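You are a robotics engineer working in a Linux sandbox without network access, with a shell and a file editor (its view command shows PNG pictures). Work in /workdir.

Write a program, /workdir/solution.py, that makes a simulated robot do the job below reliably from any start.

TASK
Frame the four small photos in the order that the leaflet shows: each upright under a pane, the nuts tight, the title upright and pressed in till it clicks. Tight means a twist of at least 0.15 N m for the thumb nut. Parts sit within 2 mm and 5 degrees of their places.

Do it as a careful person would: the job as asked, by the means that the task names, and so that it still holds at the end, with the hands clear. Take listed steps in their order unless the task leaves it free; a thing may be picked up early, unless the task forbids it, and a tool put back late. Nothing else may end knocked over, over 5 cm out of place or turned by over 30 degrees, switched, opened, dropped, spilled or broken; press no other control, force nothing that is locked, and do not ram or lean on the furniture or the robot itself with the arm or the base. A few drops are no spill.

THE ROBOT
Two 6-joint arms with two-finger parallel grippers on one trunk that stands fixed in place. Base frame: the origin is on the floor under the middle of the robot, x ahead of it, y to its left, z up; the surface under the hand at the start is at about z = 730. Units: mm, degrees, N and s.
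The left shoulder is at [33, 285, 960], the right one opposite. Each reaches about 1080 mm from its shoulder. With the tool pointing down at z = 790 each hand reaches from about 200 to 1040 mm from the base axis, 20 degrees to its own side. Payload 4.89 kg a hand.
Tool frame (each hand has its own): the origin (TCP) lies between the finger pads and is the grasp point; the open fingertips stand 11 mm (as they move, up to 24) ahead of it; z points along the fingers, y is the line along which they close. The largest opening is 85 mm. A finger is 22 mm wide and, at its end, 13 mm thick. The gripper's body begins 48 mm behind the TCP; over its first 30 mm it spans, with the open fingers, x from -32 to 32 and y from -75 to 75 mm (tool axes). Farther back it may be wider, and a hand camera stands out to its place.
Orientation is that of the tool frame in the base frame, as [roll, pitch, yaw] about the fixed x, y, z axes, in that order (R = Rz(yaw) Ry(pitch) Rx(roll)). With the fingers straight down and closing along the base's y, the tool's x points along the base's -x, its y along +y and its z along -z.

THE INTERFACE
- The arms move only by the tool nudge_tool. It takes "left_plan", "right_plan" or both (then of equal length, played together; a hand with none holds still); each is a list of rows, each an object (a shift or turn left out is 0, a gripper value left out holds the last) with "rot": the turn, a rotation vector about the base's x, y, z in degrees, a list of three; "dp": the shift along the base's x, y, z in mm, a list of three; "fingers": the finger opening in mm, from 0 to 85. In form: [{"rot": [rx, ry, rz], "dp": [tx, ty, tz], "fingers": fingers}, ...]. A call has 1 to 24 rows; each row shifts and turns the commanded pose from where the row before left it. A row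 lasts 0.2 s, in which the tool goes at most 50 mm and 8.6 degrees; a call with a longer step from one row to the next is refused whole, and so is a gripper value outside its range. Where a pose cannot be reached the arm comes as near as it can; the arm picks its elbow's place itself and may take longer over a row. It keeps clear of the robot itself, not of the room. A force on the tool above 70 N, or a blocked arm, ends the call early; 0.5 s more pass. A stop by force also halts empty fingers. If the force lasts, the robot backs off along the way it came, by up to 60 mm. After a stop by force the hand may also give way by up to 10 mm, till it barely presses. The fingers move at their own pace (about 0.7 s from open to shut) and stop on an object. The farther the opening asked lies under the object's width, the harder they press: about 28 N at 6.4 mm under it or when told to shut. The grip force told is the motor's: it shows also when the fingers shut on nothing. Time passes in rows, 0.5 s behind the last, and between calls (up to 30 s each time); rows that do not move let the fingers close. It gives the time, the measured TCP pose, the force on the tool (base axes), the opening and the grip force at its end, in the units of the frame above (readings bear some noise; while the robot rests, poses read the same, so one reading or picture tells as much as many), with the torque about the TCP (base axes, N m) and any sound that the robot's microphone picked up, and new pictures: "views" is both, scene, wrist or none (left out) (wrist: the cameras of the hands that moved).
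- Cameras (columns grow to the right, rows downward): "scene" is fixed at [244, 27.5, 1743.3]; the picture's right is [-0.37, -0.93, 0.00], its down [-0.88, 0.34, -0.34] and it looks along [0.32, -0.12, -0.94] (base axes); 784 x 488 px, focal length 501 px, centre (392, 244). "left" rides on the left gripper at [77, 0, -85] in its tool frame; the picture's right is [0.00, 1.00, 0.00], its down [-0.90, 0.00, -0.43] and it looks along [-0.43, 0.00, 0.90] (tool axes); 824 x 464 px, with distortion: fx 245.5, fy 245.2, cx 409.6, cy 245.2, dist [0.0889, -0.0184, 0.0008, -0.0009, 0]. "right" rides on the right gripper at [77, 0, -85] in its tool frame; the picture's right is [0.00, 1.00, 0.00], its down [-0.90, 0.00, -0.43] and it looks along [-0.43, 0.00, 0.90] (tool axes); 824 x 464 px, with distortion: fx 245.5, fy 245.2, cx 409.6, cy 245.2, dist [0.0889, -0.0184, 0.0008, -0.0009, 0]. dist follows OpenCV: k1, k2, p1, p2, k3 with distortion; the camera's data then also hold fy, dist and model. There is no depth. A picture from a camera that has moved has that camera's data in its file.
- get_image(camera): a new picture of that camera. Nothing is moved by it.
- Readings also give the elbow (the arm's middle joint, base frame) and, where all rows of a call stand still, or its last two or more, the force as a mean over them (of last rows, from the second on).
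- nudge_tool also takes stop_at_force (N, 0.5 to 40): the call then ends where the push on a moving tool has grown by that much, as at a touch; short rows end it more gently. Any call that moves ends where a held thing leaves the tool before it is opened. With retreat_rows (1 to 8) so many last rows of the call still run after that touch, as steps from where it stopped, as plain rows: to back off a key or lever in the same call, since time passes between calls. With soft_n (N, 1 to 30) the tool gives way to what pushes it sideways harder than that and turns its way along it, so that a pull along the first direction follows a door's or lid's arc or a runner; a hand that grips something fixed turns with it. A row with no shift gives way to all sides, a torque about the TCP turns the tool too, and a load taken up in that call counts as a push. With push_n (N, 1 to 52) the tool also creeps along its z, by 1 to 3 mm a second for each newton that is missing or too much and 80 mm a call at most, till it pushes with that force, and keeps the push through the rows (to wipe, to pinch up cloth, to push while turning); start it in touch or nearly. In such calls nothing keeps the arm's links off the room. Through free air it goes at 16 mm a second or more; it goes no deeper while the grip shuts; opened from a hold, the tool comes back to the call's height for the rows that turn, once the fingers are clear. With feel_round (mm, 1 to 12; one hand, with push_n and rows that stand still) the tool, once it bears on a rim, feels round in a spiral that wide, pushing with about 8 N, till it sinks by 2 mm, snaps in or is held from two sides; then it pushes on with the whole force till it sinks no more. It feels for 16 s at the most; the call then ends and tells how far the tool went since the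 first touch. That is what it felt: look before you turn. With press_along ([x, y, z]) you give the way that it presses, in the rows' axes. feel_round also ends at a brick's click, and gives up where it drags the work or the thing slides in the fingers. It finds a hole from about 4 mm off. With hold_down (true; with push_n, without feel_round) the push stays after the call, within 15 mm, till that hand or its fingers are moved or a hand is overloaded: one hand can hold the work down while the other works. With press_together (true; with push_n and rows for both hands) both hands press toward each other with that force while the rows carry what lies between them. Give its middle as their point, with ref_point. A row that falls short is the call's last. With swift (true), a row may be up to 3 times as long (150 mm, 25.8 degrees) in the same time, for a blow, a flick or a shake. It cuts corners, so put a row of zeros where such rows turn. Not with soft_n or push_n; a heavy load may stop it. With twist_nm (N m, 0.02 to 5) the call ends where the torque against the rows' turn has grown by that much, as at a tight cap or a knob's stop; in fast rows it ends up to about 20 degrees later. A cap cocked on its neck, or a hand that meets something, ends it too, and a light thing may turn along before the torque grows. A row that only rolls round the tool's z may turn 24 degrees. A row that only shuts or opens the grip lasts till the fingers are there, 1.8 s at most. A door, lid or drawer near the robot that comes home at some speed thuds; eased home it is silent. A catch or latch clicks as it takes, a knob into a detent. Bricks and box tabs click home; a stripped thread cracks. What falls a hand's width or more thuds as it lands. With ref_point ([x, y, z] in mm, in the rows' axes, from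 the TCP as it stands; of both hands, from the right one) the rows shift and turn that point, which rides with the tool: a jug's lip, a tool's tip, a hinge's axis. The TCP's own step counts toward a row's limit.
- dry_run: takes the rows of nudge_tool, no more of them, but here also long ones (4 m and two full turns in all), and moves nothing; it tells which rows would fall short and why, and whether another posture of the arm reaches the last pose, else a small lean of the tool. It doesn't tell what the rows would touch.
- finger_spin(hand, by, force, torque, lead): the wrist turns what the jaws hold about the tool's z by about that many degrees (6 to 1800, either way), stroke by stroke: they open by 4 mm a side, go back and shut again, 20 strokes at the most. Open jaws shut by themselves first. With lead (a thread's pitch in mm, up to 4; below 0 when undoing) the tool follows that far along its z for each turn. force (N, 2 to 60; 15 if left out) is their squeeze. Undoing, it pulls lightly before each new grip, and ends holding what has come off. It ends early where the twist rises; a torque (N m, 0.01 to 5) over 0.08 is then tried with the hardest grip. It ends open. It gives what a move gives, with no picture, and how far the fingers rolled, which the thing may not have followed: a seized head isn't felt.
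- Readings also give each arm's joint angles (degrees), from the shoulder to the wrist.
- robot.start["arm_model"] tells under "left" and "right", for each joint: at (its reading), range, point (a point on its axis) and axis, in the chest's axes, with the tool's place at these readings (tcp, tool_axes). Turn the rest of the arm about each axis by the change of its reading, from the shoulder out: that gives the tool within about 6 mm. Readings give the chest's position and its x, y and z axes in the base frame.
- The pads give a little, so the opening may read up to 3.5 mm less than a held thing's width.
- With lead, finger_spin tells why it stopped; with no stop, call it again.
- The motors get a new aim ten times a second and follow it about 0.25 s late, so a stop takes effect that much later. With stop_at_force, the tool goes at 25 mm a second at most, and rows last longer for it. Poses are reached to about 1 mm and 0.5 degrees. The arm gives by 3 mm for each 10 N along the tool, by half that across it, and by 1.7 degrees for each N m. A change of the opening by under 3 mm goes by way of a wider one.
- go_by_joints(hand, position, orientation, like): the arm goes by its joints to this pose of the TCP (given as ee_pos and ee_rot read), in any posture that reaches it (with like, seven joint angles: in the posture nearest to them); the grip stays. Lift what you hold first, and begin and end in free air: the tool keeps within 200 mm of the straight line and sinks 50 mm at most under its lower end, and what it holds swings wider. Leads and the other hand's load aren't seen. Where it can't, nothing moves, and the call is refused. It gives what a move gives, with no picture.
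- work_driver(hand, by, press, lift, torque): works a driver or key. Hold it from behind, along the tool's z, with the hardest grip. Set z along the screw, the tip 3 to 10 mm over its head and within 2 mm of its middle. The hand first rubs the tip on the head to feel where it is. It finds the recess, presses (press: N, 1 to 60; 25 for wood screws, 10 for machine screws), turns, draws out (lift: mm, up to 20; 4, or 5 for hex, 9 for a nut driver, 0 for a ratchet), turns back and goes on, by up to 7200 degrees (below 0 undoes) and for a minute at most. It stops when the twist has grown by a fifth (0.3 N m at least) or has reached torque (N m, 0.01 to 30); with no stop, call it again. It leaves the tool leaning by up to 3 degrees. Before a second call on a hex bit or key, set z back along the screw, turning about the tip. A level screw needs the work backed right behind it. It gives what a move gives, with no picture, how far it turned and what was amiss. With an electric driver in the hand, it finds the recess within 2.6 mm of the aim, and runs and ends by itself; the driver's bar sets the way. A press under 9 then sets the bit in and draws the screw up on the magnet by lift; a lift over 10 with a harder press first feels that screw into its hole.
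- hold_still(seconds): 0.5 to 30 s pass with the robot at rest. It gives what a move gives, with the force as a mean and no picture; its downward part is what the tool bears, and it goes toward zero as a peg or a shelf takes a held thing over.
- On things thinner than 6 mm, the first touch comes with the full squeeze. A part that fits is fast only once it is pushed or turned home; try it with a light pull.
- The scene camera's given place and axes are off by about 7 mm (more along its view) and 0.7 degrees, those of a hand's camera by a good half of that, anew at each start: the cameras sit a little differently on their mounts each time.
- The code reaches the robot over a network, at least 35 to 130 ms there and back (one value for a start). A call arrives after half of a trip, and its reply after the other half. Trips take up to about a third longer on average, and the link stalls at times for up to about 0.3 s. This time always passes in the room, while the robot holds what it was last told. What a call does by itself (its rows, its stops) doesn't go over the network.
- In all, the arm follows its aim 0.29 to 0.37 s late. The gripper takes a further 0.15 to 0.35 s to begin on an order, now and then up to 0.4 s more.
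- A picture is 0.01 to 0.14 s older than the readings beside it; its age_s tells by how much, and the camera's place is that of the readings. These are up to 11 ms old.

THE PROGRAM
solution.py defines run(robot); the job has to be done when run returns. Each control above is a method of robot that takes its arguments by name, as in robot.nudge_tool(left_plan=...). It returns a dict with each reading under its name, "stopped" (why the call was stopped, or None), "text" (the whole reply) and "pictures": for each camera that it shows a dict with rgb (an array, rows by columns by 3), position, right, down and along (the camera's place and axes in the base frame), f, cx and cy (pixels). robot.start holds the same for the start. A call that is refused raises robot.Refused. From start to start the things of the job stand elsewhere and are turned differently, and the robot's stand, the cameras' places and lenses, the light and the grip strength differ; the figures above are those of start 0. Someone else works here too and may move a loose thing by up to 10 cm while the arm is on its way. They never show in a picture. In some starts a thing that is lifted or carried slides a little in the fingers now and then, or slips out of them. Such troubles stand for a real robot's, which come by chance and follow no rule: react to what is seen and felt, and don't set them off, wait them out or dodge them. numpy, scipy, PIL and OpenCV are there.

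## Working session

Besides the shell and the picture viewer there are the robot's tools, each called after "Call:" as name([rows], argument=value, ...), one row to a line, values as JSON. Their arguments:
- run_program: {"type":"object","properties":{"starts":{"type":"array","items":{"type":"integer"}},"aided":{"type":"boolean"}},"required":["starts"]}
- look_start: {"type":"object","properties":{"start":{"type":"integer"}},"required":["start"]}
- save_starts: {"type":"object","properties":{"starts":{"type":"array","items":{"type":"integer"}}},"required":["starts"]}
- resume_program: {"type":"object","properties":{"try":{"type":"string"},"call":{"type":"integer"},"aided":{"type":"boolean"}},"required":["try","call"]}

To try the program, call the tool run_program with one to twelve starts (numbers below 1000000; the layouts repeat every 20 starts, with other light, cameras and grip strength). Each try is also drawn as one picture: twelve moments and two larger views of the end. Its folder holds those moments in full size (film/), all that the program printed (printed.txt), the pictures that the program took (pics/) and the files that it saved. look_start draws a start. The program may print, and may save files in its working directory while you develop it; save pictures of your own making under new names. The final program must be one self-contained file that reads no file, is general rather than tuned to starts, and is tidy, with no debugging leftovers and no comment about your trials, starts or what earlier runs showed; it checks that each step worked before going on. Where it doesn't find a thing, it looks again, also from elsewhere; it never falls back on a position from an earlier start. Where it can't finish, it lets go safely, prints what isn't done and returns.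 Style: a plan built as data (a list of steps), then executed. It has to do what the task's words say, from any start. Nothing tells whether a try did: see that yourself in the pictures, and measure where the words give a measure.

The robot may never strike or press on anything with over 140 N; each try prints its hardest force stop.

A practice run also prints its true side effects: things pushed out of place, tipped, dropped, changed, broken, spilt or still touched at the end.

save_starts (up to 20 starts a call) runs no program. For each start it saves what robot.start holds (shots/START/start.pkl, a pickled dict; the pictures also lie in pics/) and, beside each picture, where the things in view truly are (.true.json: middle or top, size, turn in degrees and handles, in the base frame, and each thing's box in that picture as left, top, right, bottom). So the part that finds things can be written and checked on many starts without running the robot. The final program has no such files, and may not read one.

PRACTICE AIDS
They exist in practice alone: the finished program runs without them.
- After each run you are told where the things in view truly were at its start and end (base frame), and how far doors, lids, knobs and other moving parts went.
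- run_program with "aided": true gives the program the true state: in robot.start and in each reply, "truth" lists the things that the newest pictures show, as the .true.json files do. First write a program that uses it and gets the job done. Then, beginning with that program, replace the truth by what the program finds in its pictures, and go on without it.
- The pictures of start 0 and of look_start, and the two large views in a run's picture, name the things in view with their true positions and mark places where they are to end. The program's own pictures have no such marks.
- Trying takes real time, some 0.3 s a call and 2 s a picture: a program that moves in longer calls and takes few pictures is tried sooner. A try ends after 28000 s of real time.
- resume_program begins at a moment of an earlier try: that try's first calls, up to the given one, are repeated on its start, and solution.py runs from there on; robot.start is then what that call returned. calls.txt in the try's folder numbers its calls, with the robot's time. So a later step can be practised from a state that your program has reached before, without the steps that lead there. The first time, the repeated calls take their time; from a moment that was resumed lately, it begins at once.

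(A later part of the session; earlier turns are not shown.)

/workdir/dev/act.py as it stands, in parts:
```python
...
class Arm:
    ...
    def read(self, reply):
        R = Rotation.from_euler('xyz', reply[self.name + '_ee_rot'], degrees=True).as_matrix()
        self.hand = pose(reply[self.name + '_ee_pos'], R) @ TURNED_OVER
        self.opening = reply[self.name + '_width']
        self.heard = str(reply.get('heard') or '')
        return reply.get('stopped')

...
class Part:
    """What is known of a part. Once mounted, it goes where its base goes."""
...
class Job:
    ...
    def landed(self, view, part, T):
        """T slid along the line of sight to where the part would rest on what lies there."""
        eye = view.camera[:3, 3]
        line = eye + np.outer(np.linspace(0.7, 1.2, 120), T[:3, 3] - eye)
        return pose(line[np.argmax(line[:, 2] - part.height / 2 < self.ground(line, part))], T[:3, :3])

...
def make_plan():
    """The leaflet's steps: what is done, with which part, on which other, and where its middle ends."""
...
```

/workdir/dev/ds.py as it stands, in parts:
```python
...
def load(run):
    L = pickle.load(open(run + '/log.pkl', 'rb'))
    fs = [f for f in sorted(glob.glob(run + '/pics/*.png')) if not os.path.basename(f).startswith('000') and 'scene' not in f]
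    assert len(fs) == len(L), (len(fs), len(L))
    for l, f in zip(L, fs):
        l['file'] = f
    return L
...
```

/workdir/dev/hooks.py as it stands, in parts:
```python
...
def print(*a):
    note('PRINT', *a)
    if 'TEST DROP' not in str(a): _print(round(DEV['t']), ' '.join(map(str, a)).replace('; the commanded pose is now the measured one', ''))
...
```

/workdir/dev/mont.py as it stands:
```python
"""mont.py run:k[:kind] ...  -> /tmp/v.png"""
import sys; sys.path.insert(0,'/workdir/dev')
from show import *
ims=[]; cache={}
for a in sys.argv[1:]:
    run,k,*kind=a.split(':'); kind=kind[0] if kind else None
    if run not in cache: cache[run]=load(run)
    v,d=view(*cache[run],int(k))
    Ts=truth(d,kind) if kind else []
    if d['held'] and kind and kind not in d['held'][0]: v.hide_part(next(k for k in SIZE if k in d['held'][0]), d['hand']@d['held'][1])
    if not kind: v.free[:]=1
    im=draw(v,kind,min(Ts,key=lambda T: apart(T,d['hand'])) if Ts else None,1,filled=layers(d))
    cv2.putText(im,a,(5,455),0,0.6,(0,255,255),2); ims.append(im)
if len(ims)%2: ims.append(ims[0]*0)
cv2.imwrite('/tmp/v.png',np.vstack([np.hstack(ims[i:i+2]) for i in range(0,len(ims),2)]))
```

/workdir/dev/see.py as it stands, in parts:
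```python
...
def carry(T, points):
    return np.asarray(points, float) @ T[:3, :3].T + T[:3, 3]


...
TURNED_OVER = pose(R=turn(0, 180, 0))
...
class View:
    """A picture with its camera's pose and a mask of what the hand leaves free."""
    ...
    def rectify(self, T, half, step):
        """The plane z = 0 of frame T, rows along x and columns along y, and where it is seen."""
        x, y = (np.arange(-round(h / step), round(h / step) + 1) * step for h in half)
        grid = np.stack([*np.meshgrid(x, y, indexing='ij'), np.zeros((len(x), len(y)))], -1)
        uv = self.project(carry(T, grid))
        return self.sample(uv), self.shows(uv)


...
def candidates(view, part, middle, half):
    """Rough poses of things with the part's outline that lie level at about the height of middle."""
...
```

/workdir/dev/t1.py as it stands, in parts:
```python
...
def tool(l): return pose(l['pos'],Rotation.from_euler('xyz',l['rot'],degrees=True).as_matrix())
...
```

```bash
cd /workdir; awk '$1>=660 && $1<=745' runs/014_start92/notes.txt | cut -c1-220
```

```text
 660.9       . 276 l nudge_ 15 [ 309.8 -387.1 -190.8] [0]  -> [759.8 133.9 809.1] [-180.    -0.2  180. ] F [-0.2  0.3 -1.3] w 0.0   
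 661.7       . 277 l nudge_ 1 [-0.  -0.2  3.1] [] {'stop_at_force': 3} -> [759.8 133.9 812.3] [-180.    -0.1  180. ] F [0.3 0.3 0. ] w 0.0   
 665.8       . 278 l nudge_ 21 [  0.   0. -16.] [] {'stop_at_force': 3} -> [759.9 133.9 800.7] [-180.    -0.1  180. ] F [0.1 0.6 0.3] w 0.0 stopped in r  
 666.8       . 279 l nudge_ 2 [0.  0.  8.5] []  -> [759.8 133.7 809. ] [-180.    -0.1  180. ] F [ 0.2 -0.5 -0.1] w 0.0   
 668.5       . 280 l nudge_ 1 [0 0 0] [85]  -> [759.8 133.8 808.9] [-180.    -0.1  180. ] F [-0.2 -0.3  0.6] w 85.1   
 668.5   felt 776.6 at [759.7 133.  780.2] y0.2 t0.0
 669.5       . 281 l nudge_ 2 [ 0.  0. 30.] [85]  -> [759.7 133.8 839.6] [-180.    -0.1  180. ] F [-0.2  0.1 -0.6] w 85.1   
 669.5     look 55
 669.5     fit track front [707.2 -15.3 761.2] y0.3 t0.0 moved [ 0.1 -0.1  0. ] agree 0.92 sight 0.75 err [ 0.2 -0.3 -0.8] yaw 0.3 truetilt 0
 669.5     fit confirm nut [760.7 132.6 771.2] y6.5 t0.0 moved [ 1.  -0.4 -0. ] agree 0.89 sight 1.0 err [ 0.7 -0.4 -0.8] yaw -125.5 truetilt 0
 669.5 STEP nut 2
 673.4       . 283 l nudge_ 3 [ 0.   0.  60.8] []  -> [759.7 134.  900.1] [-180.    -0.1  180. ] F [-1.3  0.  -0.4] w 85.1   
 676.9       . 284 l nudge_ 14 [-309.7  386.6  100. ] []  -> [ 450.6  518.6 1000.1] [-179.9   -0.1  180. ] F [ 0.1 -1.5 -0.2] w 85.1   
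 679.9       . 285 r nudge_ 12 [ 361.3   82.4 -186.4] [85]  -> [ 810.5 -437.3  813. ] [-179.8    0.1  179.6] F [ 0.   0.  -0.4] w 84.8   
 679.9     look 56
 681.4       . 287 r nudge_ 3 [ -4.8 -50.1  -4.2] [85]  -> [ 806.3 -487.2  808.9] [-179.8    0.2  179.6] F [ 0.2  0.  -0.1] w 84.8   
 681.4     look 57
 681.4     fit_nut [ 803.4 -494.3  731.1] y-5.7 t42.1 0.49 1.0 err [  -1.6 -425.3   -8.9] yaw 76.3 truetilt 37
 681.4   inspect nut 2 right False [ 806.3 -487.6  733.4] y0.0 t0.0
 683.5       . 289 r nudge_ 3 [ 19.8 -40.6  65.5] [85]  -> [ 825.6 -526.7  876.2] [-179.9   -0.3  179.6] F [-0.2  0.2 -0.5] w 84.8   
 683.5     look 58
 685.0       . 291 r nudge_ 3 [-0.2 79.7  0. ] [85]  -> [ 824.8 -448.   874.8] [-179.9   -0.3  179.6] F [ 0.3 -0.7 -1.1] w 84.8   
 685.0     look 59
 685.0   search nut 2 [ 772.6 -288.6  753. ] y0.0 t0.0 err [ -32.4 -219.6   13. ] yaw 82.0 truetilt 37
 687.0       . 293 r nudge_ 5 [-47.9 109.5 -41.9] [85]  -> [ 777.4 -338.1  833.1] [-179.8    0.2  179.7] F [ 0.5 -0.4 -0.1] w 84.8   
 687.0     look 60
 688.4       . 295 r nudge_ 3 [ -5.   49.9 -23.9] [85]  -> [ 772.4 -288.8  809.1] [-179.8    0.2  179.7] F [-0.7  0.   0. ] w 84.8   
 688.4     look 61
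 688.4     fit_nut [ 774.4 -285.6  750.9] y-143.8 t86.3 0.41 1.0 err [ -30.6 -216.6   10.9] yaw -61.8 truetilt 37
 688.4   inspect nut 2 right False [ 772.6 -288.6  753. ] y0.0 t0.0
 690.6       . 297 r nudge_ 4 [ 21.  -40.4  66.5] [85]  -> [ 793.4 -329.7  875.8] [-179.9   -0.1  179.7] F [-0.1 -0.2 -0.5] w 84.8   
 690.6     look 62
 692.2       . 299 r nudge_ 4 [-0.3 80.1  0.3] [85]  -> [ 792.5 -248.8  876.5] [-179.9   -0.1  179.7] F [ 0.1 -0.1  0. ] w 84.8   
 692.2     look 63
 692.2   search nut 2 [ 772.8 -282.   753. ] y0.0 t0.0 err [ -32.2 -213.    13. ] yaw 82.0 truetilt 37
 694.1       . 301 r nudge_ 4 [-15.3 -83.  -43.1] [85]  -> [ 776.5 -332.1  833. ] [-179.9    0.3  179.7] F [-0.3  0.2 -0.4] w 84.8   
 694.1     look 64
 695.4       . 303 r nudge_ 3 [ -4.7  50.  -23.9] [85]  -> [ 772.2 -281.9  808.9] [-179.8    0.3  179.7] F [-0.9  1.1 -0.2] w 84.8   
 695.4     look 65
 695.4     fit_nut [ 774.5 -280.   752.9] y30.2 t69.6 0.7 1.0 err [ -30.5 -211.    12.9] yaw 112.2 truetilt 37
 695.4   inspect nut 2 right True [ 774.5 -280.   752.9] y30.2 t69.6
 700.9       . 305 r nudge_ 20 [6.3 4.7 0.1] []  -> [ 778.8 -278.3  809. ] [-179.9   14.3   29.9] F [ 1.2 -0.1  0. ] w 84.8   
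 702.4       . 306 r nudge_ 1 [0 0 0] [33.0]  -> [ 778.7 -278.4  808.9] [-179.9   14.3   29.9] F [-0.2  0.4  0.8] w 32.8   
 704.2       . 307 r nudge_ 6 [  0.    0.2 -25.2] [] {'stop_at_force': 6} -> [ 778.7 -278.7  783.5] [-179.9   14.3   29.9] F [-0.2 -0.1  0. ] w 32.8   
 706.1       . 308 r nudge_ 6 [  0.   0. -10.] [] {'stop_at_force': 5} -> [ 779.2 -278.4  775.4] [-180.    14.2   29.9] F [-0.1  0.3  4.5] w 32.8   
 707.5       . 309 r nudge_ 1 [0 0 0] [12]  -> [ 779.4 -277.5  776.2] [179.9  14.1  29.9] F [-0.4  2.4  5.6] w 11.8   
 707.5 PRINT nut 2: the nut 2 is not in the fingers
 709.2       . 310 r nudge_ 1 [0 0 0] [29]  -> [ 779.3 -277.5  776.2] [-180.    14.2   29.9] F [ 0.9 -0.2 -0.3] w 28.7   
 710.5       . 311 r nudge_ 3 [ 0.   0.  35.2] []  -> [ 778.7 -278.4  808.9] [179.9  14.2  29.9] F [ 1.2 -0.1  0.3] w 28.7   
 715.1       . 312 r nudge_ 20 [-56.9 222.4  82.1] [85]  -> [721.6 -55.8 890.5] [-179.7    0.3  179.6] F [ 0.1  0.7 -0.3] w 85.2   
 715.1     look 66
 716.5       . 314 r nudge_ 3 [  0.1  40.1 -29.9] [85]  -> [721.7 -16.1 861.1] [-179.6    0.3  179.5] F [0.6 0.7 0.3] w 85.2   
 716.5     look 67
 716.5     fit inspect front [707.2 -15.  761.6] y0.2 t0.5 moved [0.1 0.2 0.5] agree 0.87 sight 0.98 err [ 0.2 -0.  -0.4] yaw 0.2 truetilt 0
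 716.5     fit inspect front [707.2 -15.  761.6] y0.2 t0.5 moved [0.1 0.2 8.5] agree 0.87 sight 0.98 err [ 0.2 -0.  -0.4] yaw 0.2 truetilt 0
 716.5     fit inspect front [707.2 -15.  761.6] y0.2 t0.5 moved [ 0.1  0.2 -7.5] agree 0.87 sight 0.98 err [ 0.2 -0.  -0.4] yaw 0.2 truetilt 0
 716.5     fit grounded front [707.2 -15.1 761.2] y0.2 t0.0 moved [ 0.  -0.1  0. ] agree 0.83 sight 0.98 err [ 0.2 -0.1 -0.8] yaw 0.2 truetilt 0
 716.5   inspect front right True [707.2 -15.1 761.2] y0.2 t0.0
 719.4       . 316 r nudge_ 9 [  73.7 -305.4   14.5] [85]  -> [ 793.8 -322.2  874.6] [179.9  -0.2 179.6] F [ 0.6  0.4 -0.1] w 85.2   
 719.4     look 68
 721.0       . 318 r nudge_ 4 [ 0.  80.3  0.6] [85]  -> [ 794.5 -240.9  875.3] [ 180.    -0.2 -179.9] F [ 0.8 -0.4 -0.4] w 85.2   
 721.0     look 69
 721.0   search nut 2 [ 773.2 -284.   753. ] y0.0 t0.0 err [ -31.8 -215.    13. ] yaw 82.0 truetilt 37
 722.9       . 320 r nudge_ 4 [-17.  -93.2 -42.9] [85]  -> [ 778.8 -334.4  832.2] [-179.8    0.3  179.7] F [-0.3  0.4 -0.2] w 85.2   
 722.9     look 70
 724.2       . 322 r nudge_ 3 [ -5.1  50.1 -23.7] [85]  -> [ 773.  -283.6  808.4] [-179.7    0.3  179.7] F [0.3 0.6 0.1] w 85.2   
 724.2     look 71
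 724.2     fit_nut [ 776.1 -282.4  751.7] y29.8 t69.9 0.7 1.0 err [ -28.9 -213.4   11.7] yaw 111.8 truetilt 37
 724.2   inspect nut 2 right True [ 776.1 -282.4  751.7] y29.8 t69.9
 729.8       . 324 r nudge_ 20 [5.3 2.9 0.2] []  -> [ 778.5 -280.5  808.9] [-179.8    7.2   29.2] F [-0.3 -0.3  0.5] w 85.2   
 731.5       . 325 r nudge_ 1 [0 0 0] [33.0]  -> [ 778.5 -280.4  809. ] [-179.8    7.2   29.2] F [0.  0.8 0.6] w 33.0   
 733.4       . 326 r nudge_ 6 [ -0.   -0.1 -25.6] [] {'stop_at_force': 6} -> [ 778.9 -280.4  783.8] [-179.8    7.2   29.2] F [ 0.2 -0.1  0.1] w 33.0   
 735.2       . 327 r nudge_ 6 [  0.   0. -10.] [] {'stop_at_force': 5} -> [ 779.2 -280.2  774.8] [-179.9    7.1   29.2] F [ 0.2 -0.1  2.7] w 33.0   
 740.9       . 328 r nudge_ 1 [0 0 0] [12]  -> [ 779.  -279.5  775.8] [-180.     7.    29.2] F [-0.5  0.3  4.4] w 11.6   
 740.9 PRINT nut 2: the nut 2 is not in the fingers
 742.5       . 329 r nudge_ 1 [0 0 0] [29]  -> [ 778.9 -279.5  775.8] [-179.9    7.1   29.2] F [ 0.8  0.3 -0.5] w 28.8   
 743.8       . 330 r nudge_ 3 [ 0.   0.  35.7] []  -> [ 778.4 -280.6  808.7] [-179.9    7.1   29.2] F [ 0.5 -0.3  0.4] w 28.8   
```

```bash
cd /workdir; grep -h 'survey ' runs/014_start92/notes.txt | cut -c1-200; grep -h 'survey nut\|survey title' runs/014_start{82,83,89,98,99}/notes.txt | cut -c1-160; grep -h fit_nut runs/014_*/notes.txt | cut -c1-150; cd dev; python mont.py 014_start92:0 014_start92:5 014_start92:6 014_start92:11 014_start92:57 014_start92:65
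```

```text
  61.5   survey back [705.7 -14.3 747.6] y0.2 t0.0 err [0.7 0.7 0.1] yaw 0.2 truetilt 0
  61.5   survey spring photo [619.  317.2 756.8] y3.9 t0.0 err [-3.  -2.8  5.8] yaw -0.1 truetilt 0
  61.5   survey summer photo [512.  223.7 756.4] y1.4 t0.0 err [ 0.  -1.3  5.4] yaw 0.4 truetilt 0
  61.5   survey fall photo [620.1 224.3 755.1] y-1.9 t0.0 err [-1.9 -0.7  4.1] yaw 0.1 truetilt 0
  61.5   survey winter photo [511.8 317.7 754.3] y-4.7 t0.0 err [-0.2 -2.3  3.3] yaw 0.3 truetilt 0
  61.5   survey pane 1 [ 514.2 -255.3  753.6] y-0.7 t0.0 err [ 0.2 -0.3  2.6] yaw 0.3 truetilt 0
  61.5   survey pane 2 [ 623.9 -254.8  751.5] y3.3 t0.0 err [-0.1  0.2  0.5] yaw 0.3 truetilt 0
  61.5   survey pane 3 [ 625.9 -351.4  746.8] y0.9 t0.0 err [ 1.9 -1.4 -4.2] yaw -0.1 truetilt 0
  61.5   survey pane 4 [ 514.5 -350.6  752.2] y-2.5 t0.0 err [ 0.5 -0.6  1.2] yaw 0.5 truetilt 0
  61.5   survey front [528.2 -15.7 753.8] y0.2 t0.5 err [ 0.2 -0.7 -0.2] yaw 0.2 truetilt 0
  61.5   survey nut 1 [749.6 340.  742.3] y0.0 t0.0 err [-4.4 -1.  -1.7] yaw -155.0 truetilt 0
  61.5   survey nut 2 [803.2 -71.  732.9] y0.0 t0.0 err [-1.8 -2.  -7.1] yaw 83.0 truetilt 39
  61.5   survey nut 3 [606.2 393.2 732.9] y0.0 t0.0 err [ 0.2  1.2 -7.1] yaw 80.0 truetilt 36
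  61.5   survey nut 4 [ 806.3 -487.6  733.4] y0.0 t0.0 err [   1.3 -418.6   -6.6] yaw 83.0 truetilt 39
  61.5   survey title [ 785.6 -298.7  742.2] y29.5 t0.0 err [ 0.6 -0.7 -2.8] yaw 0.5 truetilt 0
  67.0   survey nut 1 [817.  365.7 743. ] y0.0 t0.0 err [-4.   0.7 -1. ] yaw -24.0 truetilt 0
  67.0   survey nut 2 [562.4 492.  743. ] y0.0 t0.0 err [ 0.4 -2.  -1. ] yaw -32.0 truetilt 0
  67.0   survey nut 3 [795.1 509.2 733.7] y0.0 t0.0 err [ 1.1  1.2 -6.3] yaw 63.0 truetilt 33
  67.0   survey nut 4 [542.7 426.6 733.6] y0.0 t0.0 err [-0.3  0.6 -6.4] yaw 132.0 truetilt 39
  67.0   survey title [ 884.2 -131.2  743. ] y-140.2 t0.0 err [ 0.2  0.8 -2. ] yaw -0.2 truetilt 0
  61.5   survey nut 1 [743.9 285.1 743.2] y0.0 t0.0 err [-2.1  1.1 -0.8] yaw 13.0 truetilt 0
  61.5   survey nut 2 [531.4 401.4 743.2] y0.0 t0.0 err [-0.6 -2.6 -0.8] yaw 145.0 truetilt 0
  61.5   survey nut 3 [769.5 215.2 743.2] y0.0 t0.0 err [-0.5  0.2 -0.8] yaw -50.0 truetilt 0
  61.5   survey nut 4 [ 856.2 -435.8  733.7] y0.0 t0.0 err [  86.2 -650.8  -10.3] yaw -50.0 truetilt 0
  61.5   survey title [ 747.5 -349.1  743.3] y160.7 t0.0 err [-0.5 -0.1 -1.7] yaw -0.3 truetilt 0
  61.3   survey nut 1 [784.9 183.9 743.7] y0.0 t0.0 err [-3.1 -0.1 -0.3] yaw -111.0 truetilt 0
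  61.3   survey nut 2 [752.  285.6 743.8] y0.0 t0.0 err [ 1.  -1.4 -0.2] yaw 93.0 truetilt 0
  61.3   survey nut 3 [792.9 129.8 743.7] y0.0 t0.0 err [-2.1  0.8 -0.3] yaw 90.0 truetilt 0
  61.3   survey nut 4 [876.3 239.5 743.8] y0.0 t0.0 err [-0.7 -0.5 -0.2] yaw -73.0 truetilt 0
  61.3   survey title [ 886.9 -433.4  738.4] y-102.4 t0.0 err [ 3.9 -1.4 -5.6] yaw 2.6 truetilt 14
  67.0   survey nut 1 [910.6 120.8 734.3] y0.0 t0.0 err [ 0.6 -0.2 -6.7] yaw 2.0 truetilt 90
  67.0   survey nut 2 [785.5 288.  743.6] y0.0 t0.0 err [-2.5 -1.  -0.4] yaw -117.0 truetilt 0
  67.0   survey nut 3 [903.7 166.7 735.4] y0.0 t0.0 err [-0.3  1.7 -4.6] yaw 53.0 truetilt 40
  67.0   survey nut 4 [809.8 363.  743.6] y0.0 t0.0 err [ 0.8 -2.  -0.4] yaw 86.0 truetilt 0
  67.0   survey title [ 834.6 -217.7  742.3] y79.0 t0.0 err [-0.4  0.3 -2.7] yaw -0.0 truetilt 0
  62.2   survey nut 1 [869.8 126.7 743.4] y0.0 t0.0 err [-2.2 -0.3 -0.6] yaw 169.0 truetilt 0
  62.2   survey nut 2 [911.9 182.9 743.4] y0.0 t0.0 err [-4.1 -1.1 -0.6] yaw -171.0 truetilt 0
  62.2   survey nut 3 [759.1 266.1 743.4] y0.0 t0.0 err [ 1.1 -1.9 -0.6] yaw 140.0 truetilt 0
  62.2   survey nut 4 [911.9 108.7 743.4] y0.0 t0.0 err [-4.1 -0.3 -0.6] yaw -163.0 truetilt 0
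  62.2   survey title [ 916.5 -452.9  743.8] y168.6 t0.0 err [-0.5  0.1 -1.2] yaw -0.4 truetilt 0
 574.7     fit_nut [820.7 365.2 744. ] y-112.0 t2.4 0.99 1.0 err [-0.3  0.2 -0. ] yaw -136.0 truetilt 0
 782.6     fit_nut [562.2 494.  742.7] y-91.4 t4.9 0.86 1.0 err [ 0.2  0.  -1.3] yaw -123.4 truetilt 0
 840.1     fit_nut [664.8 -35.5 742.5] y133.9 t1.9 0.98 1.0 err [ 0.8 -0.5 -1.5] yaw 101.9 truetilt 0
1052.1     fit_nut [793.6 508.9 740.2] y88.9 t29.1 0.87 1.0 err [-0.4 -0.1  1.2] yaw 149.9 truetilt 31
1085.0     fit_nut [665.2 233.6 743.2] y-118.6 t1.9 0.98 1.0 err [ 0.2 -0.4 -0.8] yaw 28.4 truetilt 0
1291.4     fit_nut [542.5 426.1 738.7] y-176.0 t32.4 0.82 1.0 err [ 0.5  0.1 -1.3] yaw -46.0 truetilt 36
1329.9     fit_nut [665.3 -34.9 744.7] y169.2 t0.8 0.99 1.0 err [ 0.3 -0.9  0.7] yaw -63.8 truetilt 0
 509.8     fit_nut [532.2 403.7 743.5] y-126.6 t1.4 0.89 1.0 err [ 0.2  0.7 -0.5] yaw 18.4 truetilt 0
 760.5     fit_nut [769.9 215.6 743.3] y148.9 t0.8 0.97 1.0 err [-0.1  0.6 -0.7] yaw 98.9 truetilt 0
 983.5     fit_nut [ 853.4 -444.8  729.4] y-1.1 t47.8 0.53 1.0 err [ 133.4 -278.8  -42.6] yaw -39.1 truetilt 0
 990.5     fit_nut [ 753.6 -334.3  752.3] y-25.3 t64.0 0.44 1.0 err [  33.6 -168.3  -19.7] yaw -63.3 truetilt 0
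 997.7     fit_nut [ 754.9 -329.6  754.5] y-22.1 t62.3 0.51 1.0 err [  34.9 -163.6  -17.5] yaw -60.1 truetilt 0
1005.3     fit_nut [ 739.8 -369.6  755.3] y-16.7 t81.3 0.4 1.0 err [  19.8 -203.6  -16.7] yaw -54.7 truetilt 0
1012.6     fit_nut [ 853.6 -444.9  729.6] y-1.0 t44.8 0.53 1.0 err [ 133.6 -278.9  -42.4] yaw -39.0 truetilt 0
1020.3     fit_nut [ 740.6 -369.6  754.4] y-25.1 t65.2 0.46 1.0 err [  20.6 -203.6  -17.6] yaw -63.1 truetilt 0
1040.3     fit_nut [929.1  -1.2 729.6] y-50.5 t28.3 0.19 1.0 err [ 119.1 -136.2  -42.4] yaw 114.5 truetilt 0
1047.3     fit_nut [953.2 -23.1 737.5] y105.4 t81.0 0.26 1.0 err [ 143.2 -158.1  -34.5] yaw -89.6 truetilt 0
1056.9     fit_nut [976.6 -37.5 736.1] y-10.1 t47.2 0.35 0.76 err [ 166.6 -172.5  -35.9] yaw 154.9 truetilt 0
1065.4     fit_nut [976.9 -34.2 737.4] y-6.9 t49.9 0.55 0.82 err [ 166.9 -169.2  -34.6] yaw 158.1 truetilt 0
1089.4     fit_nut [972.2 -30.5 739.3] y177.8 t85.3 0.15 1.0 err [ 162.2 -165.5  -32.7] yaw -17.2 truetilt 0
1103.4     fit_nut [ 754.5 -323.3  755.5] y70.1 t61.4 0.28 1.0 err [  34.5 -157.3  -16.5] yaw 32.1 truetilt 0
1144.1     fit_nut [637.7 414.1 738.6] y88.1 t32.4 0.86 1.0 err [ 0.7  0.1 -1.4] yaw 131.1 truetilt 33
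1174.7     fit_nut [597.6 141.  744. ] y166.7 t1.2 0.96 1.0 err [ 0.6 -0.  -0. ] yaw -69.3 truetilt 0
1403.0     fit_nut [747.3 284.3 742.2] y-120.7 t2.0 0.97 1.0 err [ 1.3  0.3 -1.8] yaw -107.7 truetilt 0
1438.0     fit_nut [ 598.5 -128.7  743.7] y-102.8 t1.0 0.98 1.0 err [ 0.5  0.3 -0.3] yaw -89.8 truetilt 0
 479.7     fit_nut [751.5 286.8 743. ] y-174.9 t0.5 0.95 1.0 err [ 0.5 -0.2 -1. ] yaw -81.9 truetilt 0
 721.5     fit_nut [795.2 128.8 743.7] y-66.9 t3.0 0.93 1.0 err [ 0.2 -0.2 -0.3] yaw 23.1 truetilt 0
 930.3     fit_nut [787.4 184.  743.8] y-125.6 t2.8 0.98 1.0 err [-0.6  0.  -0.2] yaw 123.4 truetilt 0
1147.1     fit_nut [876.9 240.3 744.1] y-139.2 t2.7 0.98 1.0 err [-0.1  0.3  0.1] yaw 147.8 truetilt 0
1183.5     fit_nut [ 646.1 -235.5  744. ] y-52.4 t2.8 0.5 1.0 err [ 54.1 -15.5  -0. ] yaw -119.4 truetilt 0
1191.0     fit_nut [ 592.2 -220.2  742.7] y-115.9 t1.3 0.98 1.0 err [ 0.2 -0.2 -1.3] yaw 177.1 truetilt 0
 451.6     fit_nut [754.2 341.  743.4] y-91.5 t0.7 0.98 1.0 err [ 0.2 -0.  -0.6] yaw 113.5 truetilt 0
 681.4     fit_nut [ 803.4 -494.3  731.1] y-5.7 t42.1 0.49 1.0 err [  -1.6 -425.3   -8.9] yaw 76.3 truetilt 37
 688.4     fit_nut [ 774.4 -285.6  750.9] y-143.8 t86.3 0.41 1.0 err [ -30.6 -216.6   10.9] yaw -61.8 truetilt 37
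 695.4     fit_nut [ 774.5 -280.   752.9] y30.2 t69.6 0.7 1.0 err [ -30.5 -211.    12.9] yaw 112.2 truetilt 37
 724.2     fit_nut [ 776.1 -282.4  751.7] y29.8 t69.9 0.7 1.0 err [ -28.9 -213.4   11.7] yaw 111.8 truetilt 37
 757.4     fit_nut [ 774.7 -281.9  754.8] y31.8 t54.6 0.69 1.0 err [ -30.3 -212.9   14.8] yaw 113.8 truetilt 37
 786.6     fit_nut [ 776.7 -285.6  752.8] y28.8 t69.8 0.7 1.0 err [ -28.3 -216.6   12.8] yaw 110.8 truetilt 37
 816.6     fit_nut [ 776.9 -284.5  752.1] y28.9 t69.9 0.7 1.0 err [ -28.1 -215.5   12.1] yaw 110.9 truetilt 37
 845.7     fit_nut [ 776.  -282.7  752.3] y28.5 t69.9 0.71 1.0 err [ -29.  -213.7   12.3] yaw 110.5 truetilt 37
 875.3     fit_nut [ 776.3 -282.8  752. ] y28.7 t69.8 0.73 1.0 err [ -28.7 -213.8   12. ] yaw 110.7 truetilt 37
 904.5     fit_nut [ 776.1 -283.4  752.5] y28.7 t69.8 0.72 1.0 err [ -28.9 -214.4   12.5] yaw 110.7 truetilt 37
 935.2     fit_nut [ 776.4 -283.3  752.2] y28.3 t69.3 0.72 1.0 err [ -28.6 -214.3   12.2] yaw 110.3 truetilt 37
 964.7     fit_nut [ 775.7 -282.8  753.4] y28.0 t69.6 0.7 1.0 err [ -29.3 -213.8   13.4] yaw 110.0 truetilt 37
 615.2     fit_nut [809.1 364.9 743.3] y130.5 t1.5 0.98 1.0 err [ 0.1 -0.1 -0.7] yaw -143.5 truetilt 0
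 894.4     fit_nut [788.2 288.4 742.5] y-120.4 t1.8 0.99 1.0 err [ 0.2 -0.6 -1.5] yaw 122.6 truetilt 0
1139.5     fit_nut [905.5 164.7 738.6] y2.6 t34.0 0.94 1.0 err [-0.5 -0.3 -1.4] yaw 56.6 truetilt 35
1166.1     fit_nut [919.7 188.8 740.9] y-76.4 t47.7 0.18 1.0 err [ 7.7 18.8  5.9] yaw -18.4 truetilt 0
1178.0     fit_nut [912.6 169.5 733.8] y166.8 t5.9 0.89 1.0 err [ 0.6 -0.5 -1.2] yaw -135.2 truetilt 0
1517.2     fit_nut [756.1 134.7 771.8] y-108.2 t3.0 0.95 1.0 err [ 0.1  0.7 -0.2] yaw -27.2 truetilt 0
1779.8     fit_nut [910.6 121.  740.2] y174.8 t87.2 0.82 1.0 err [ 0.6 -0.  -0.8] yaw 176.8 truetilt 90
1825.0     fit_nut [842.5  73.9 771.7] y116.3 t10.6 0.92 1.0 err [-0.5 -0.1 -0.3] yaw -155.7 truetilt 12
1862.9     fit_nut [ 669.5 -149.5  743.6] y-61.3 t1.7 0.96 1.0 err [ 0.5  0.5 -0.4] yaw 66.7 truetilt 0
2163.1     fit_nut [ 865.4 -163.8  771.3] y-177.0 t3.5 0.95 1.0 err [ 0.4  0.2 -0.7] yaw -27.0 truetilt 0
 561.6     fit_nut [758.3 267.8 743.6] y156.1 t1.4 0.93 1.0 err [ 0.3 -0.2 -0.4] yaw -63.9 truetilt 0
 795.6     fit_nut [916.4 109.3 743.8] y-143.8 t1.1 0.99 1.0 err [ 0.4  0.3 -0.2] yaw 53.2 truetilt 0
 833.0     fit_nut [ 662.4 -257.1  744.8] y-73.1 t1.7 0.97 1.0 err [-0.6 -0.1  0.8] yaw 123.9 truetilt 0
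1056.4     fit_nut [916.6 184.3 744. ] y-149.5 t2.7 0.98 1.0 err [ 0.6  0.3 -0. ] yaw 39.5 truetilt 0
1289.3     fit_nut [872.9 126.9 743.7] y-144.1 t1.8 0.99 1.0 err [ 0.9 -0.1 -0.3] yaw 24.9 truetilt 0
1326.3     fit_nut [ 663.  -257.   743.6] y-144.7 t1.0 0.94 1.0 err [ 1.  -0.  -0.4] yaw 25.3 truetilt 0
```

View /tmp/v.png

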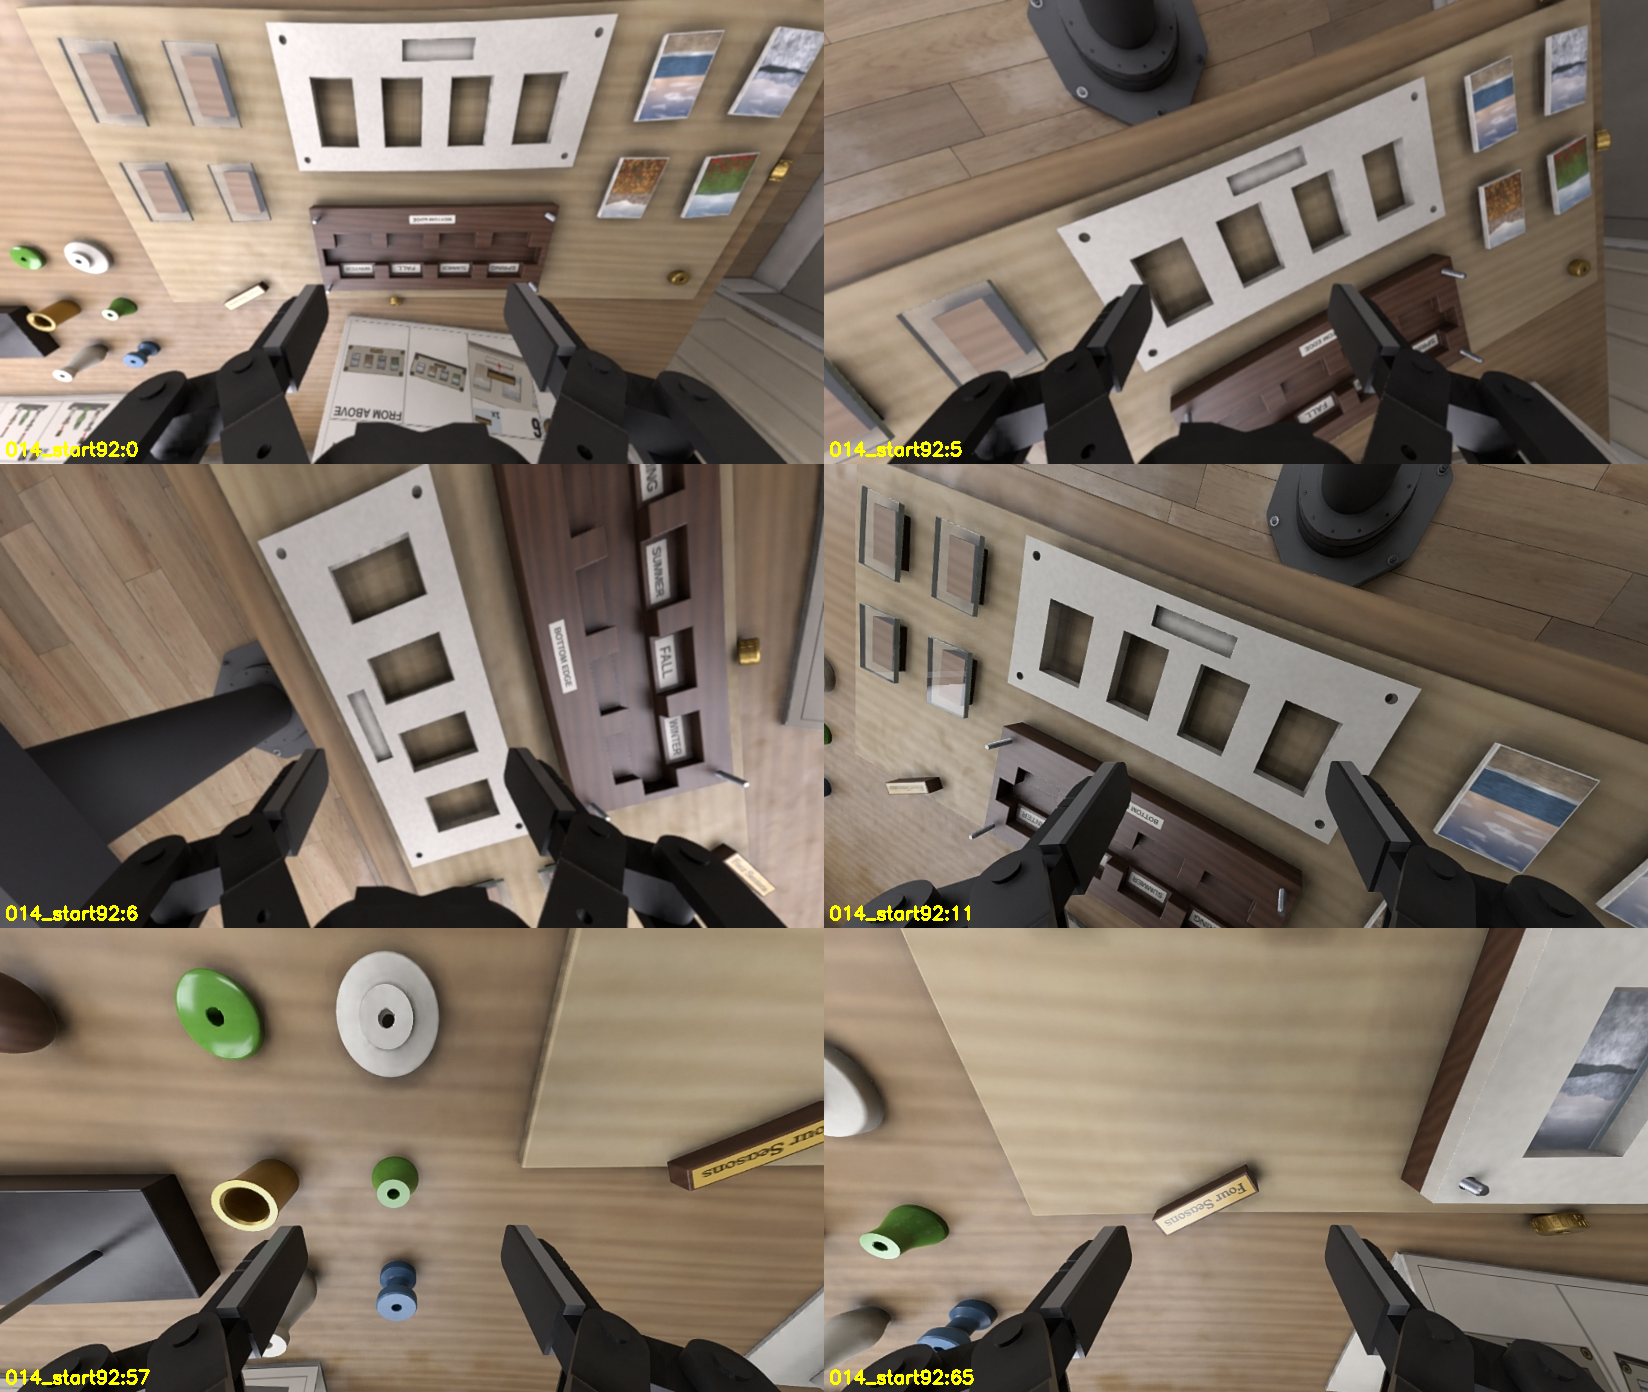

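```bash
cd /workdir/dev; cat e4.py; python - <<'E'
import json,glob
import numpy as np
for s in range(20):
    ts={}
    for f in glob.glob(f'/workdir/shots/{s}/pics/*.true.json'):
        d=json.load(open(f)); d=d if isinstance(d,list) else d.get('things',d)
        for t in d: ts[(t['name'],tuple(t['centre']))]=t
    b=[t for t in ts.values() if 'parts board' in t['name']][0]
    a=np.radians(b['yaw']+90); R=np.array([[np.cos(a),np.sin(a)],[-np.sin(a),np.cos(a)]])
    loc=lambda t:(R@(np.array(t['centre'][:2])-b['centre'][:2])).round().astype(int).tolist()
    print(s,'nuts',[(loc(t),t['tilt']) for t in ts.values() if 'thumb nut' in t['name']],'title',[(loc(t),t['tilt']) for t in ts.values() if 'title plate' in t['name']], 'other ymax', max([loc(t)[1] for t in ts.values() if not any(k in t['name'] for k in ('nut','title','photo','pane','front','board','leaflet'))] or [None]))
E
```

```text
import sys; sys.path.insert(0,'/workdir/dev')
from show import *
def hide_rims(v, B, m=1.0):
    for px, py in POCKETS:
        for (x, y), (a, b) in [((s * 36, 0), (m, 26)) for s in (1, -1)] + [((0, s * 25), (37, m)) for s in (1, -1)]:
            v.hide(carry(B, [(px + x + i * a, py + y + j * b, z) for i in (1, -1) for j in (1, -1) for z in (5, 9)]))
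run = sys.argv[1]; vs, pics = load(run)
np.set_printoptions(precision=1, suppress=True)
for k in map(int, sys.argv[2:]):
    v, d = view(vs, pics, k); B = raised(truth(d, 'back')[0], 0.5); hide_rims(v, B)
    T0 = min(truth(d, 'pane'), key=lambda T: apart(T, d['hand']))
    print('view', k, 'true', T0[:3, 3], yaw_of(T0), 'own fit', [np.round(x, 2) for x in fit([v], P('pane'), T0, ANYHOW, (5, 2.5))[1:]])
    for T, s in candidates(v, P('pane'), (*d['hand'][:2, 3], 756), (100, 120))[:6]:
        U, a, i = fit([v], P('pane'), T, (20, 20, 5, 0.01, 0.01, 9))
        print('   ', T[:3, 3], round(s, 2), '->', (U - T0)[:3, 3], round(wrap(yaw_of(U) - yaw_of(T0), 180), 1), round(a, 2), round(i, 2))
0 nuts [([72, 206], 0), ([12, 409], 32), ([174, 223], 0), ([74, 301], 0)] title [([100, -214], 0)] other ymax None
1 nuts [([179, 283], 43), ([95, 275], 0), ([141, 382], 0), ([162, 203], 0)] title [([178, -309], 19)] other ymax None
2 nuts [([-163, 394], 0), ([96, 265], 0), ([-181, 326], 40), ([70, 408], 33)] title [([159, -232], 0)] other ymax None
3 nuts [([-21, 407], 36), ([112, 209], 0), ([88, 278], 0), ([-126, 398], 0)] title [([90, -355], 0)] other ymax None
4 nuts [([252, 281], 0), ([99, 405], 53), ([176, 408], 33), ([143, 206], 0)] title [([149, -338], 0)] other ymax None
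5 nuts [([100, 410], 29), ([71, 97], 0), ([146, 408], 34), ([199, 250], 0)] title [([138, -359], 0)] other ymax None
6 nuts [([78, 397], 0), ([172, 247], 0), ([104, 258], 0), ([194, 352], 0)] title [([109, -223], 0)] other ymax None
7 nuts [([160, 286], 0), ([69, 243], 0), ([127, 225], 0), ([174, 409], 31)] title [([141, -225], 0)] other ymax None
8 nuts [([186, 286], 30), ([122, 303], 0), ([186, 182], 29), ([47, 396], 0)] title [([133, -247], 0)] other ymax None
9 nuts [([88, 231], 0), ([44, 389], 0), ([81, 286], 0), ([170, 342], 0)] title [([176, -330], 14)] other ymax None
10 nuts [([185, 219], 35), ([-4, 399], 0), ([81, 291], 0), ([77, 245], 0)] title [([159, -224], 0)] other ymax None
11 nuts [([90, 209], 0), ([158, 299], 0), ([-172, 267], 0), ([152, 235], 0)] title [([146, -302], 0)] other ymax None
12 nuts [([131, 356], 0), ([182, -54], 39), ([-17, 407], 36), ([-187, 347], 90)] title [([162, -283], 0)] other ymax NoneTraceback (most recent call last):
  File "<stdin>", line 8, in <module>
IndexError: list index out of range
```

```bash
cd /workdir/dev; cat > off.py <<'E'
"""offline Job built from a run's saved views"""
import sys, pickle, glob, cv2, numpy as np, importlib.util, types
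src = open('/workdir/dev/see.py').read() + open('/workdir/dev/act.py').read()
exec(compile(src, 'sol', 'exec'))
np.set_printoptions(precision=1, suppress=True, linewidth=200)
def load(run):
    vs = pickle.load(open(f'/workdir/runs/{run}/views.pkl','rb'))
    pics = sorted(p for p in glob.glob(f'/workdir/runs/{run}/pics/*.png') if not p.split('/')[-1].startswith('000') and 'scene' not in p)
    return vs, pics
def view(vs, pics, k):
    d = vs[k]; rgb = cv2.imread(pics[k])[..., ::-1]
    pic = dict(rgb=rgb, f=d['focal'][0], fy=d['focal'][1], cx=d['centre'][0]+.5, cy=d['centre'][1]+.5, dist=d['dist'])
    mount = [e['mount'] for e in vs if e['h'] == d['h']][-1]
    return View(pic, d['hand'] @ TURNED_OVER, mount, d['opening'])
class R:
    start = {h + k: v for h in ('left', 'right') for k, v in (('_ee_rot', [180, 0, 180]), ('_ee_pos', [500, 0, 1000]), ('_width', 85))}
def job(vs, k):
    j = Job(R, make_plan()); d = vs[k]
    j.tray = vs[-1]['tray']
    for n, (T, lost, mounted) in d['known'].items():
        p = j.parts[n]; p.own_pose, p.lost, p.mounted = T, lost, mounted
    j.back.layers = d['layers']
    return j
def true(d, name):
    return [(np.array(t['centre'], float), t['tilt'], t['yaw'] + 90) for t in d['truth'] if name in t['name'] and 'parts board' not in t['name']]
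E
cat > n1.py <<'E'
from off import *
import os
for run in sys.argv[1:]:
    vs, pics = load(run); j = job(vs, 15)
    wide = [k for k in range(14) if vs[k]['hand'][2, 3] > 960 and k > 0]
    print(run, wide)
    nut = Part('nut 9')
    for k in wide:
        v = view(vs, pics, k)
        got = set()
        for T, s in candidates(v, nut, (*v.tool[:2, 3], j.tray[2, 3] + 5), (230, 300)):
            T = j.landed(v, nut, T)
            ts = [t for t in true(vs[k], 'thumb nut') if norm(t[0][:2] - T[:2, 3]) < 15]
            rgb = v.rectify(T, (6, 6), 1.0)[0].reshape(-1, 3); around = v.rectify(T, (25, 25), 2.0)[0].reshape(-1, 3)
            a = np.log(np.median(rgb, 0) + 8); b = np.log(np.median(around, 0) + 8)
            loc = carry(inv(j.tray), T[:3, 3])
            if ts or (s > 0.45 and abs(loc[1]) < 520 and loc[0] < 330): print('  ', k, 'TRUE ' if ts else 'false', loc[:2].round(), round(s, 2), 'rg %.2f gb %.2f light %.2f | ground rg %.2f gb %.2f' % (a[0]-a[1], a[1]-a[2], a.mean()-b.mean(), b[0]-b[1], b[1]-b[2]), ts[0][1] if ts else '')
E
python n1.py 014_start92 014_start83 014_start82
```

```text
014_start92 [1, 2, 7, 8, 13]
   1 TRUE  [123. 347.] 0.93 rg 0.24 gb 0.61 light -0.44 | ground rg 0.14 gb 0.21 0
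   1 TRUE  [173. -51.] 0.74 rg 0.19 gb 0.42 light -0.43 | ground rg 0.14 gb 0.10 39
   1 false [ -7. 218.] 0.51 rg 0.30 gb 0.37 light -0.03 | ground rg 0.20 gb 0.22 
   1 false [-27. 248.] 0.48 rg 0.34 gb 0.38 light -0.18 | ground rg 0.23 gb 0.28 
   1 false [-29. 218.] 0.48 rg 0.31 gb 0.33 light -0.17 | ground rg 0.21 gb 0.21 
   1 false [ -6. 246.] 0.46 rg 0.31 gb 0.41 light 0.03 | ground rg 0.24 gb 0.26 
   2 TRUE  [121. 351.] 0.89 rg 0.23 gb 0.58 light -0.42 | ground rg 0.14 gb 0.20 0
   2 TRUE  [173. -44.] 0.75 rg 0.20 gb 0.41 light -0.64 | ground rg 0.12 gb 0.12 39
   2 TRUE  [-18. 403.] 0.67 rg 0.21 gb 0.54 light 0.04 | ground rg 0.20 gb 0.27 36
   2 TRUE  [-186.  349.] 0.66 rg 0.21 gb 0.54 light -0.06 | ground rg 0.19 gb 0.24 90
   2 false [ -8. 225.] 0.46 rg 0.29 gb 0.35 light -0.11 | ground rg 0.18 gb 0.18 
   7 TRUE  [132. 352.] 0.88 rg 0.22 gb 0.61 light -0.51 | ground rg 0.14 gb 0.20 0
   7 TRUE  [179. -48.] 0.84 rg 0.27 gb 0.58 light -0.78 | ground rg 0.15 gb 0.16 39
   7 false [323.  93.] 0.75 rg 0.18 gb 0.33 light -0.65 | ground rg 0.07 gb 0.04 
   13 false [ 180. -467.] 0.93 rg -0.29 gb 0.80 light -0.94 | ground rg 0.09 gb 0.22 
   13 false [ 150. -266.] 0.79 rg 0.16 gb 0.51 light -0.02 | ground rg 0.10 gb 0.26 
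   13 TRUE  [180. -58.] 0.77 rg 0.21 gb 0.60 light -0.30 | ground rg 0.16 gb 0.24 39
014_start83 [1, 2, 7, 8, 13]
   1 TRUE  [ 80. 269.] 0.9 rg 0.22 gb 0.62 light -0.54 | ground rg 0.12 gb 0.20 0
   1 false [ -8. 218.] 0.51 rg 0.26 gb 0.38 light -0.05 | ground rg 0.18 gb 0.23 
   1 false [-31. 218.] 0.47 rg 0.28 gb 0.30 light -0.16 | ground rg 0.19 gb 0.22 
   1 false [ -8. 244.] 0.46 rg 0.28 gb 0.40 light 0.02 | ground rg 0.20 gb 0.27 
   1 false [-29. 246.] 0.46 rg 0.31 gb 0.35 light -0.18 | ground rg 0.19 gb 0.27 
   2 TRUE  [ 81. 277.] 0.89 rg 0.19 gb 0.56 light -0.47 | ground rg 0.11 gb 0.19 0
   2 TRUE  [-125.  391.] 0.87 rg 0.20 gb 0.60 light -0.35 | ground rg 0.16 gb 0.22 0
   2 TRUE  [102. 211.] 0.85 rg 0.17 gb 0.50 light -0.29 | ground rg 0.11 gb 0.18 0
   2 TRUE  [-20. 409.] 0.71 rg 0.21 gb 0.54 light -0.10 | ground rg 0.18 gb 0.25 36
   2 false [ -8. 225.] 0.47 rg 0.27 gb 0.35 light -0.11 | ground rg 0.16 gb 0.17 
   7 TRUE  [112. 210.] 0.87 rg 0.19 gb 0.53 light -0.24 | ground rg 0.11 gb 0.18 0
   7 TRUE  [ 91. 278.] 0.86 rg 0.19 gb 0.55 light -0.42 | ground rg 0.11 gb 0.18 0
   8 false [  97. -519.] 0.68 rg -0.03 gb 0.48 light -0.93 | ground rg 0.09 gb 0.17 
   13 false [ 194. -437.] 0.92 rg -0.23 gb 0.80 light -1.03 | ground rg 0.11 gb 0.19 
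   13 false [  95. -334.] 0.82 rg 0.18 gb 0.50 light 0.07 | ground rg 0.13 gb 0.27 
   13 false [  83. -367.] 0.81 rg 0.17 gb 0.52 light 0.06 | ground rg 0.14 gb 0.28 
   13 false [266.  -1.] 0.66 rg 0.21 gb 0.41 light -0.56 | ground rg 0.08 gb 0.06 
014_start82 [1, 2, 7, 8, 13]
   1 false [-10. 215.] 0.53 rg 0.25 gb 0.36 light -0.01 | ground rg 0.20 gb 0.23 
   1 false [-32. 216.] 0.46 rg 0.23 gb 0.30 light -0.05 | ground rg 0.19 gb 0.19 
   2 TRUE  [ 86. 265.] 0.88 rg 0.19 gb 0.53 light -0.42 | ground rg 0.11 gb 0.16 0
   2 TRUE  [-161.  387.] 0.86 rg 0.20 gb 0.58 light -0.32 | ground rg 0.15 gb 0.20 0
   2 TRUE  [-180.  324.] 0.83 rg 0.20 gb 0.60 light -0.41 | ground rg 0.16 gb 0.21 40
   2 TRUE  [ 64. 404.] 0.68 rg 0.18 gb 0.55 light 0.03 | ground rg 0.16 gb 0.24 33
   2 false [-10. 226.] 0.45 rg 0.26 gb 0.33 light -0.13 | ground rg 0.15 gb 0.16 
   7 TRUE  [ 97. 266.] 0.86 rg 0.18 gb 0.53 light -0.41 | ground rg 0.11 gb 0.17 0
   7 TRUE  [ 72. 404.] 0.85 rg 0.20 gb 0.55 light -0.14 | ground rg 0.14 gb 0.21 33
   7 false [295.  40.] 0.72 rg 0.18 gb 0.34 light -0.59 | ground rg 0.03 gb -0.01 
   8 false [ 178. -491.] 0.96 rg -0.35 gb 0.68 light -0.90 | ground rg 0.05 gb 0.10 
   8 false [ 136. -213.] 0.63 rg 0.12 gb 0.37 light -0.05 | ground rg 0.07 gb 0.19 
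   13 false [ 181. -485.] 0.91 rg -0.31 gb 0.71 light -1.03 | ground rg 0.05 gb 0.14 
   13 false [ 145. -217.] 0.82 rg 0.13 gb 0.48 light -0.05 | ground rg 0.08 gb 0.23 
```

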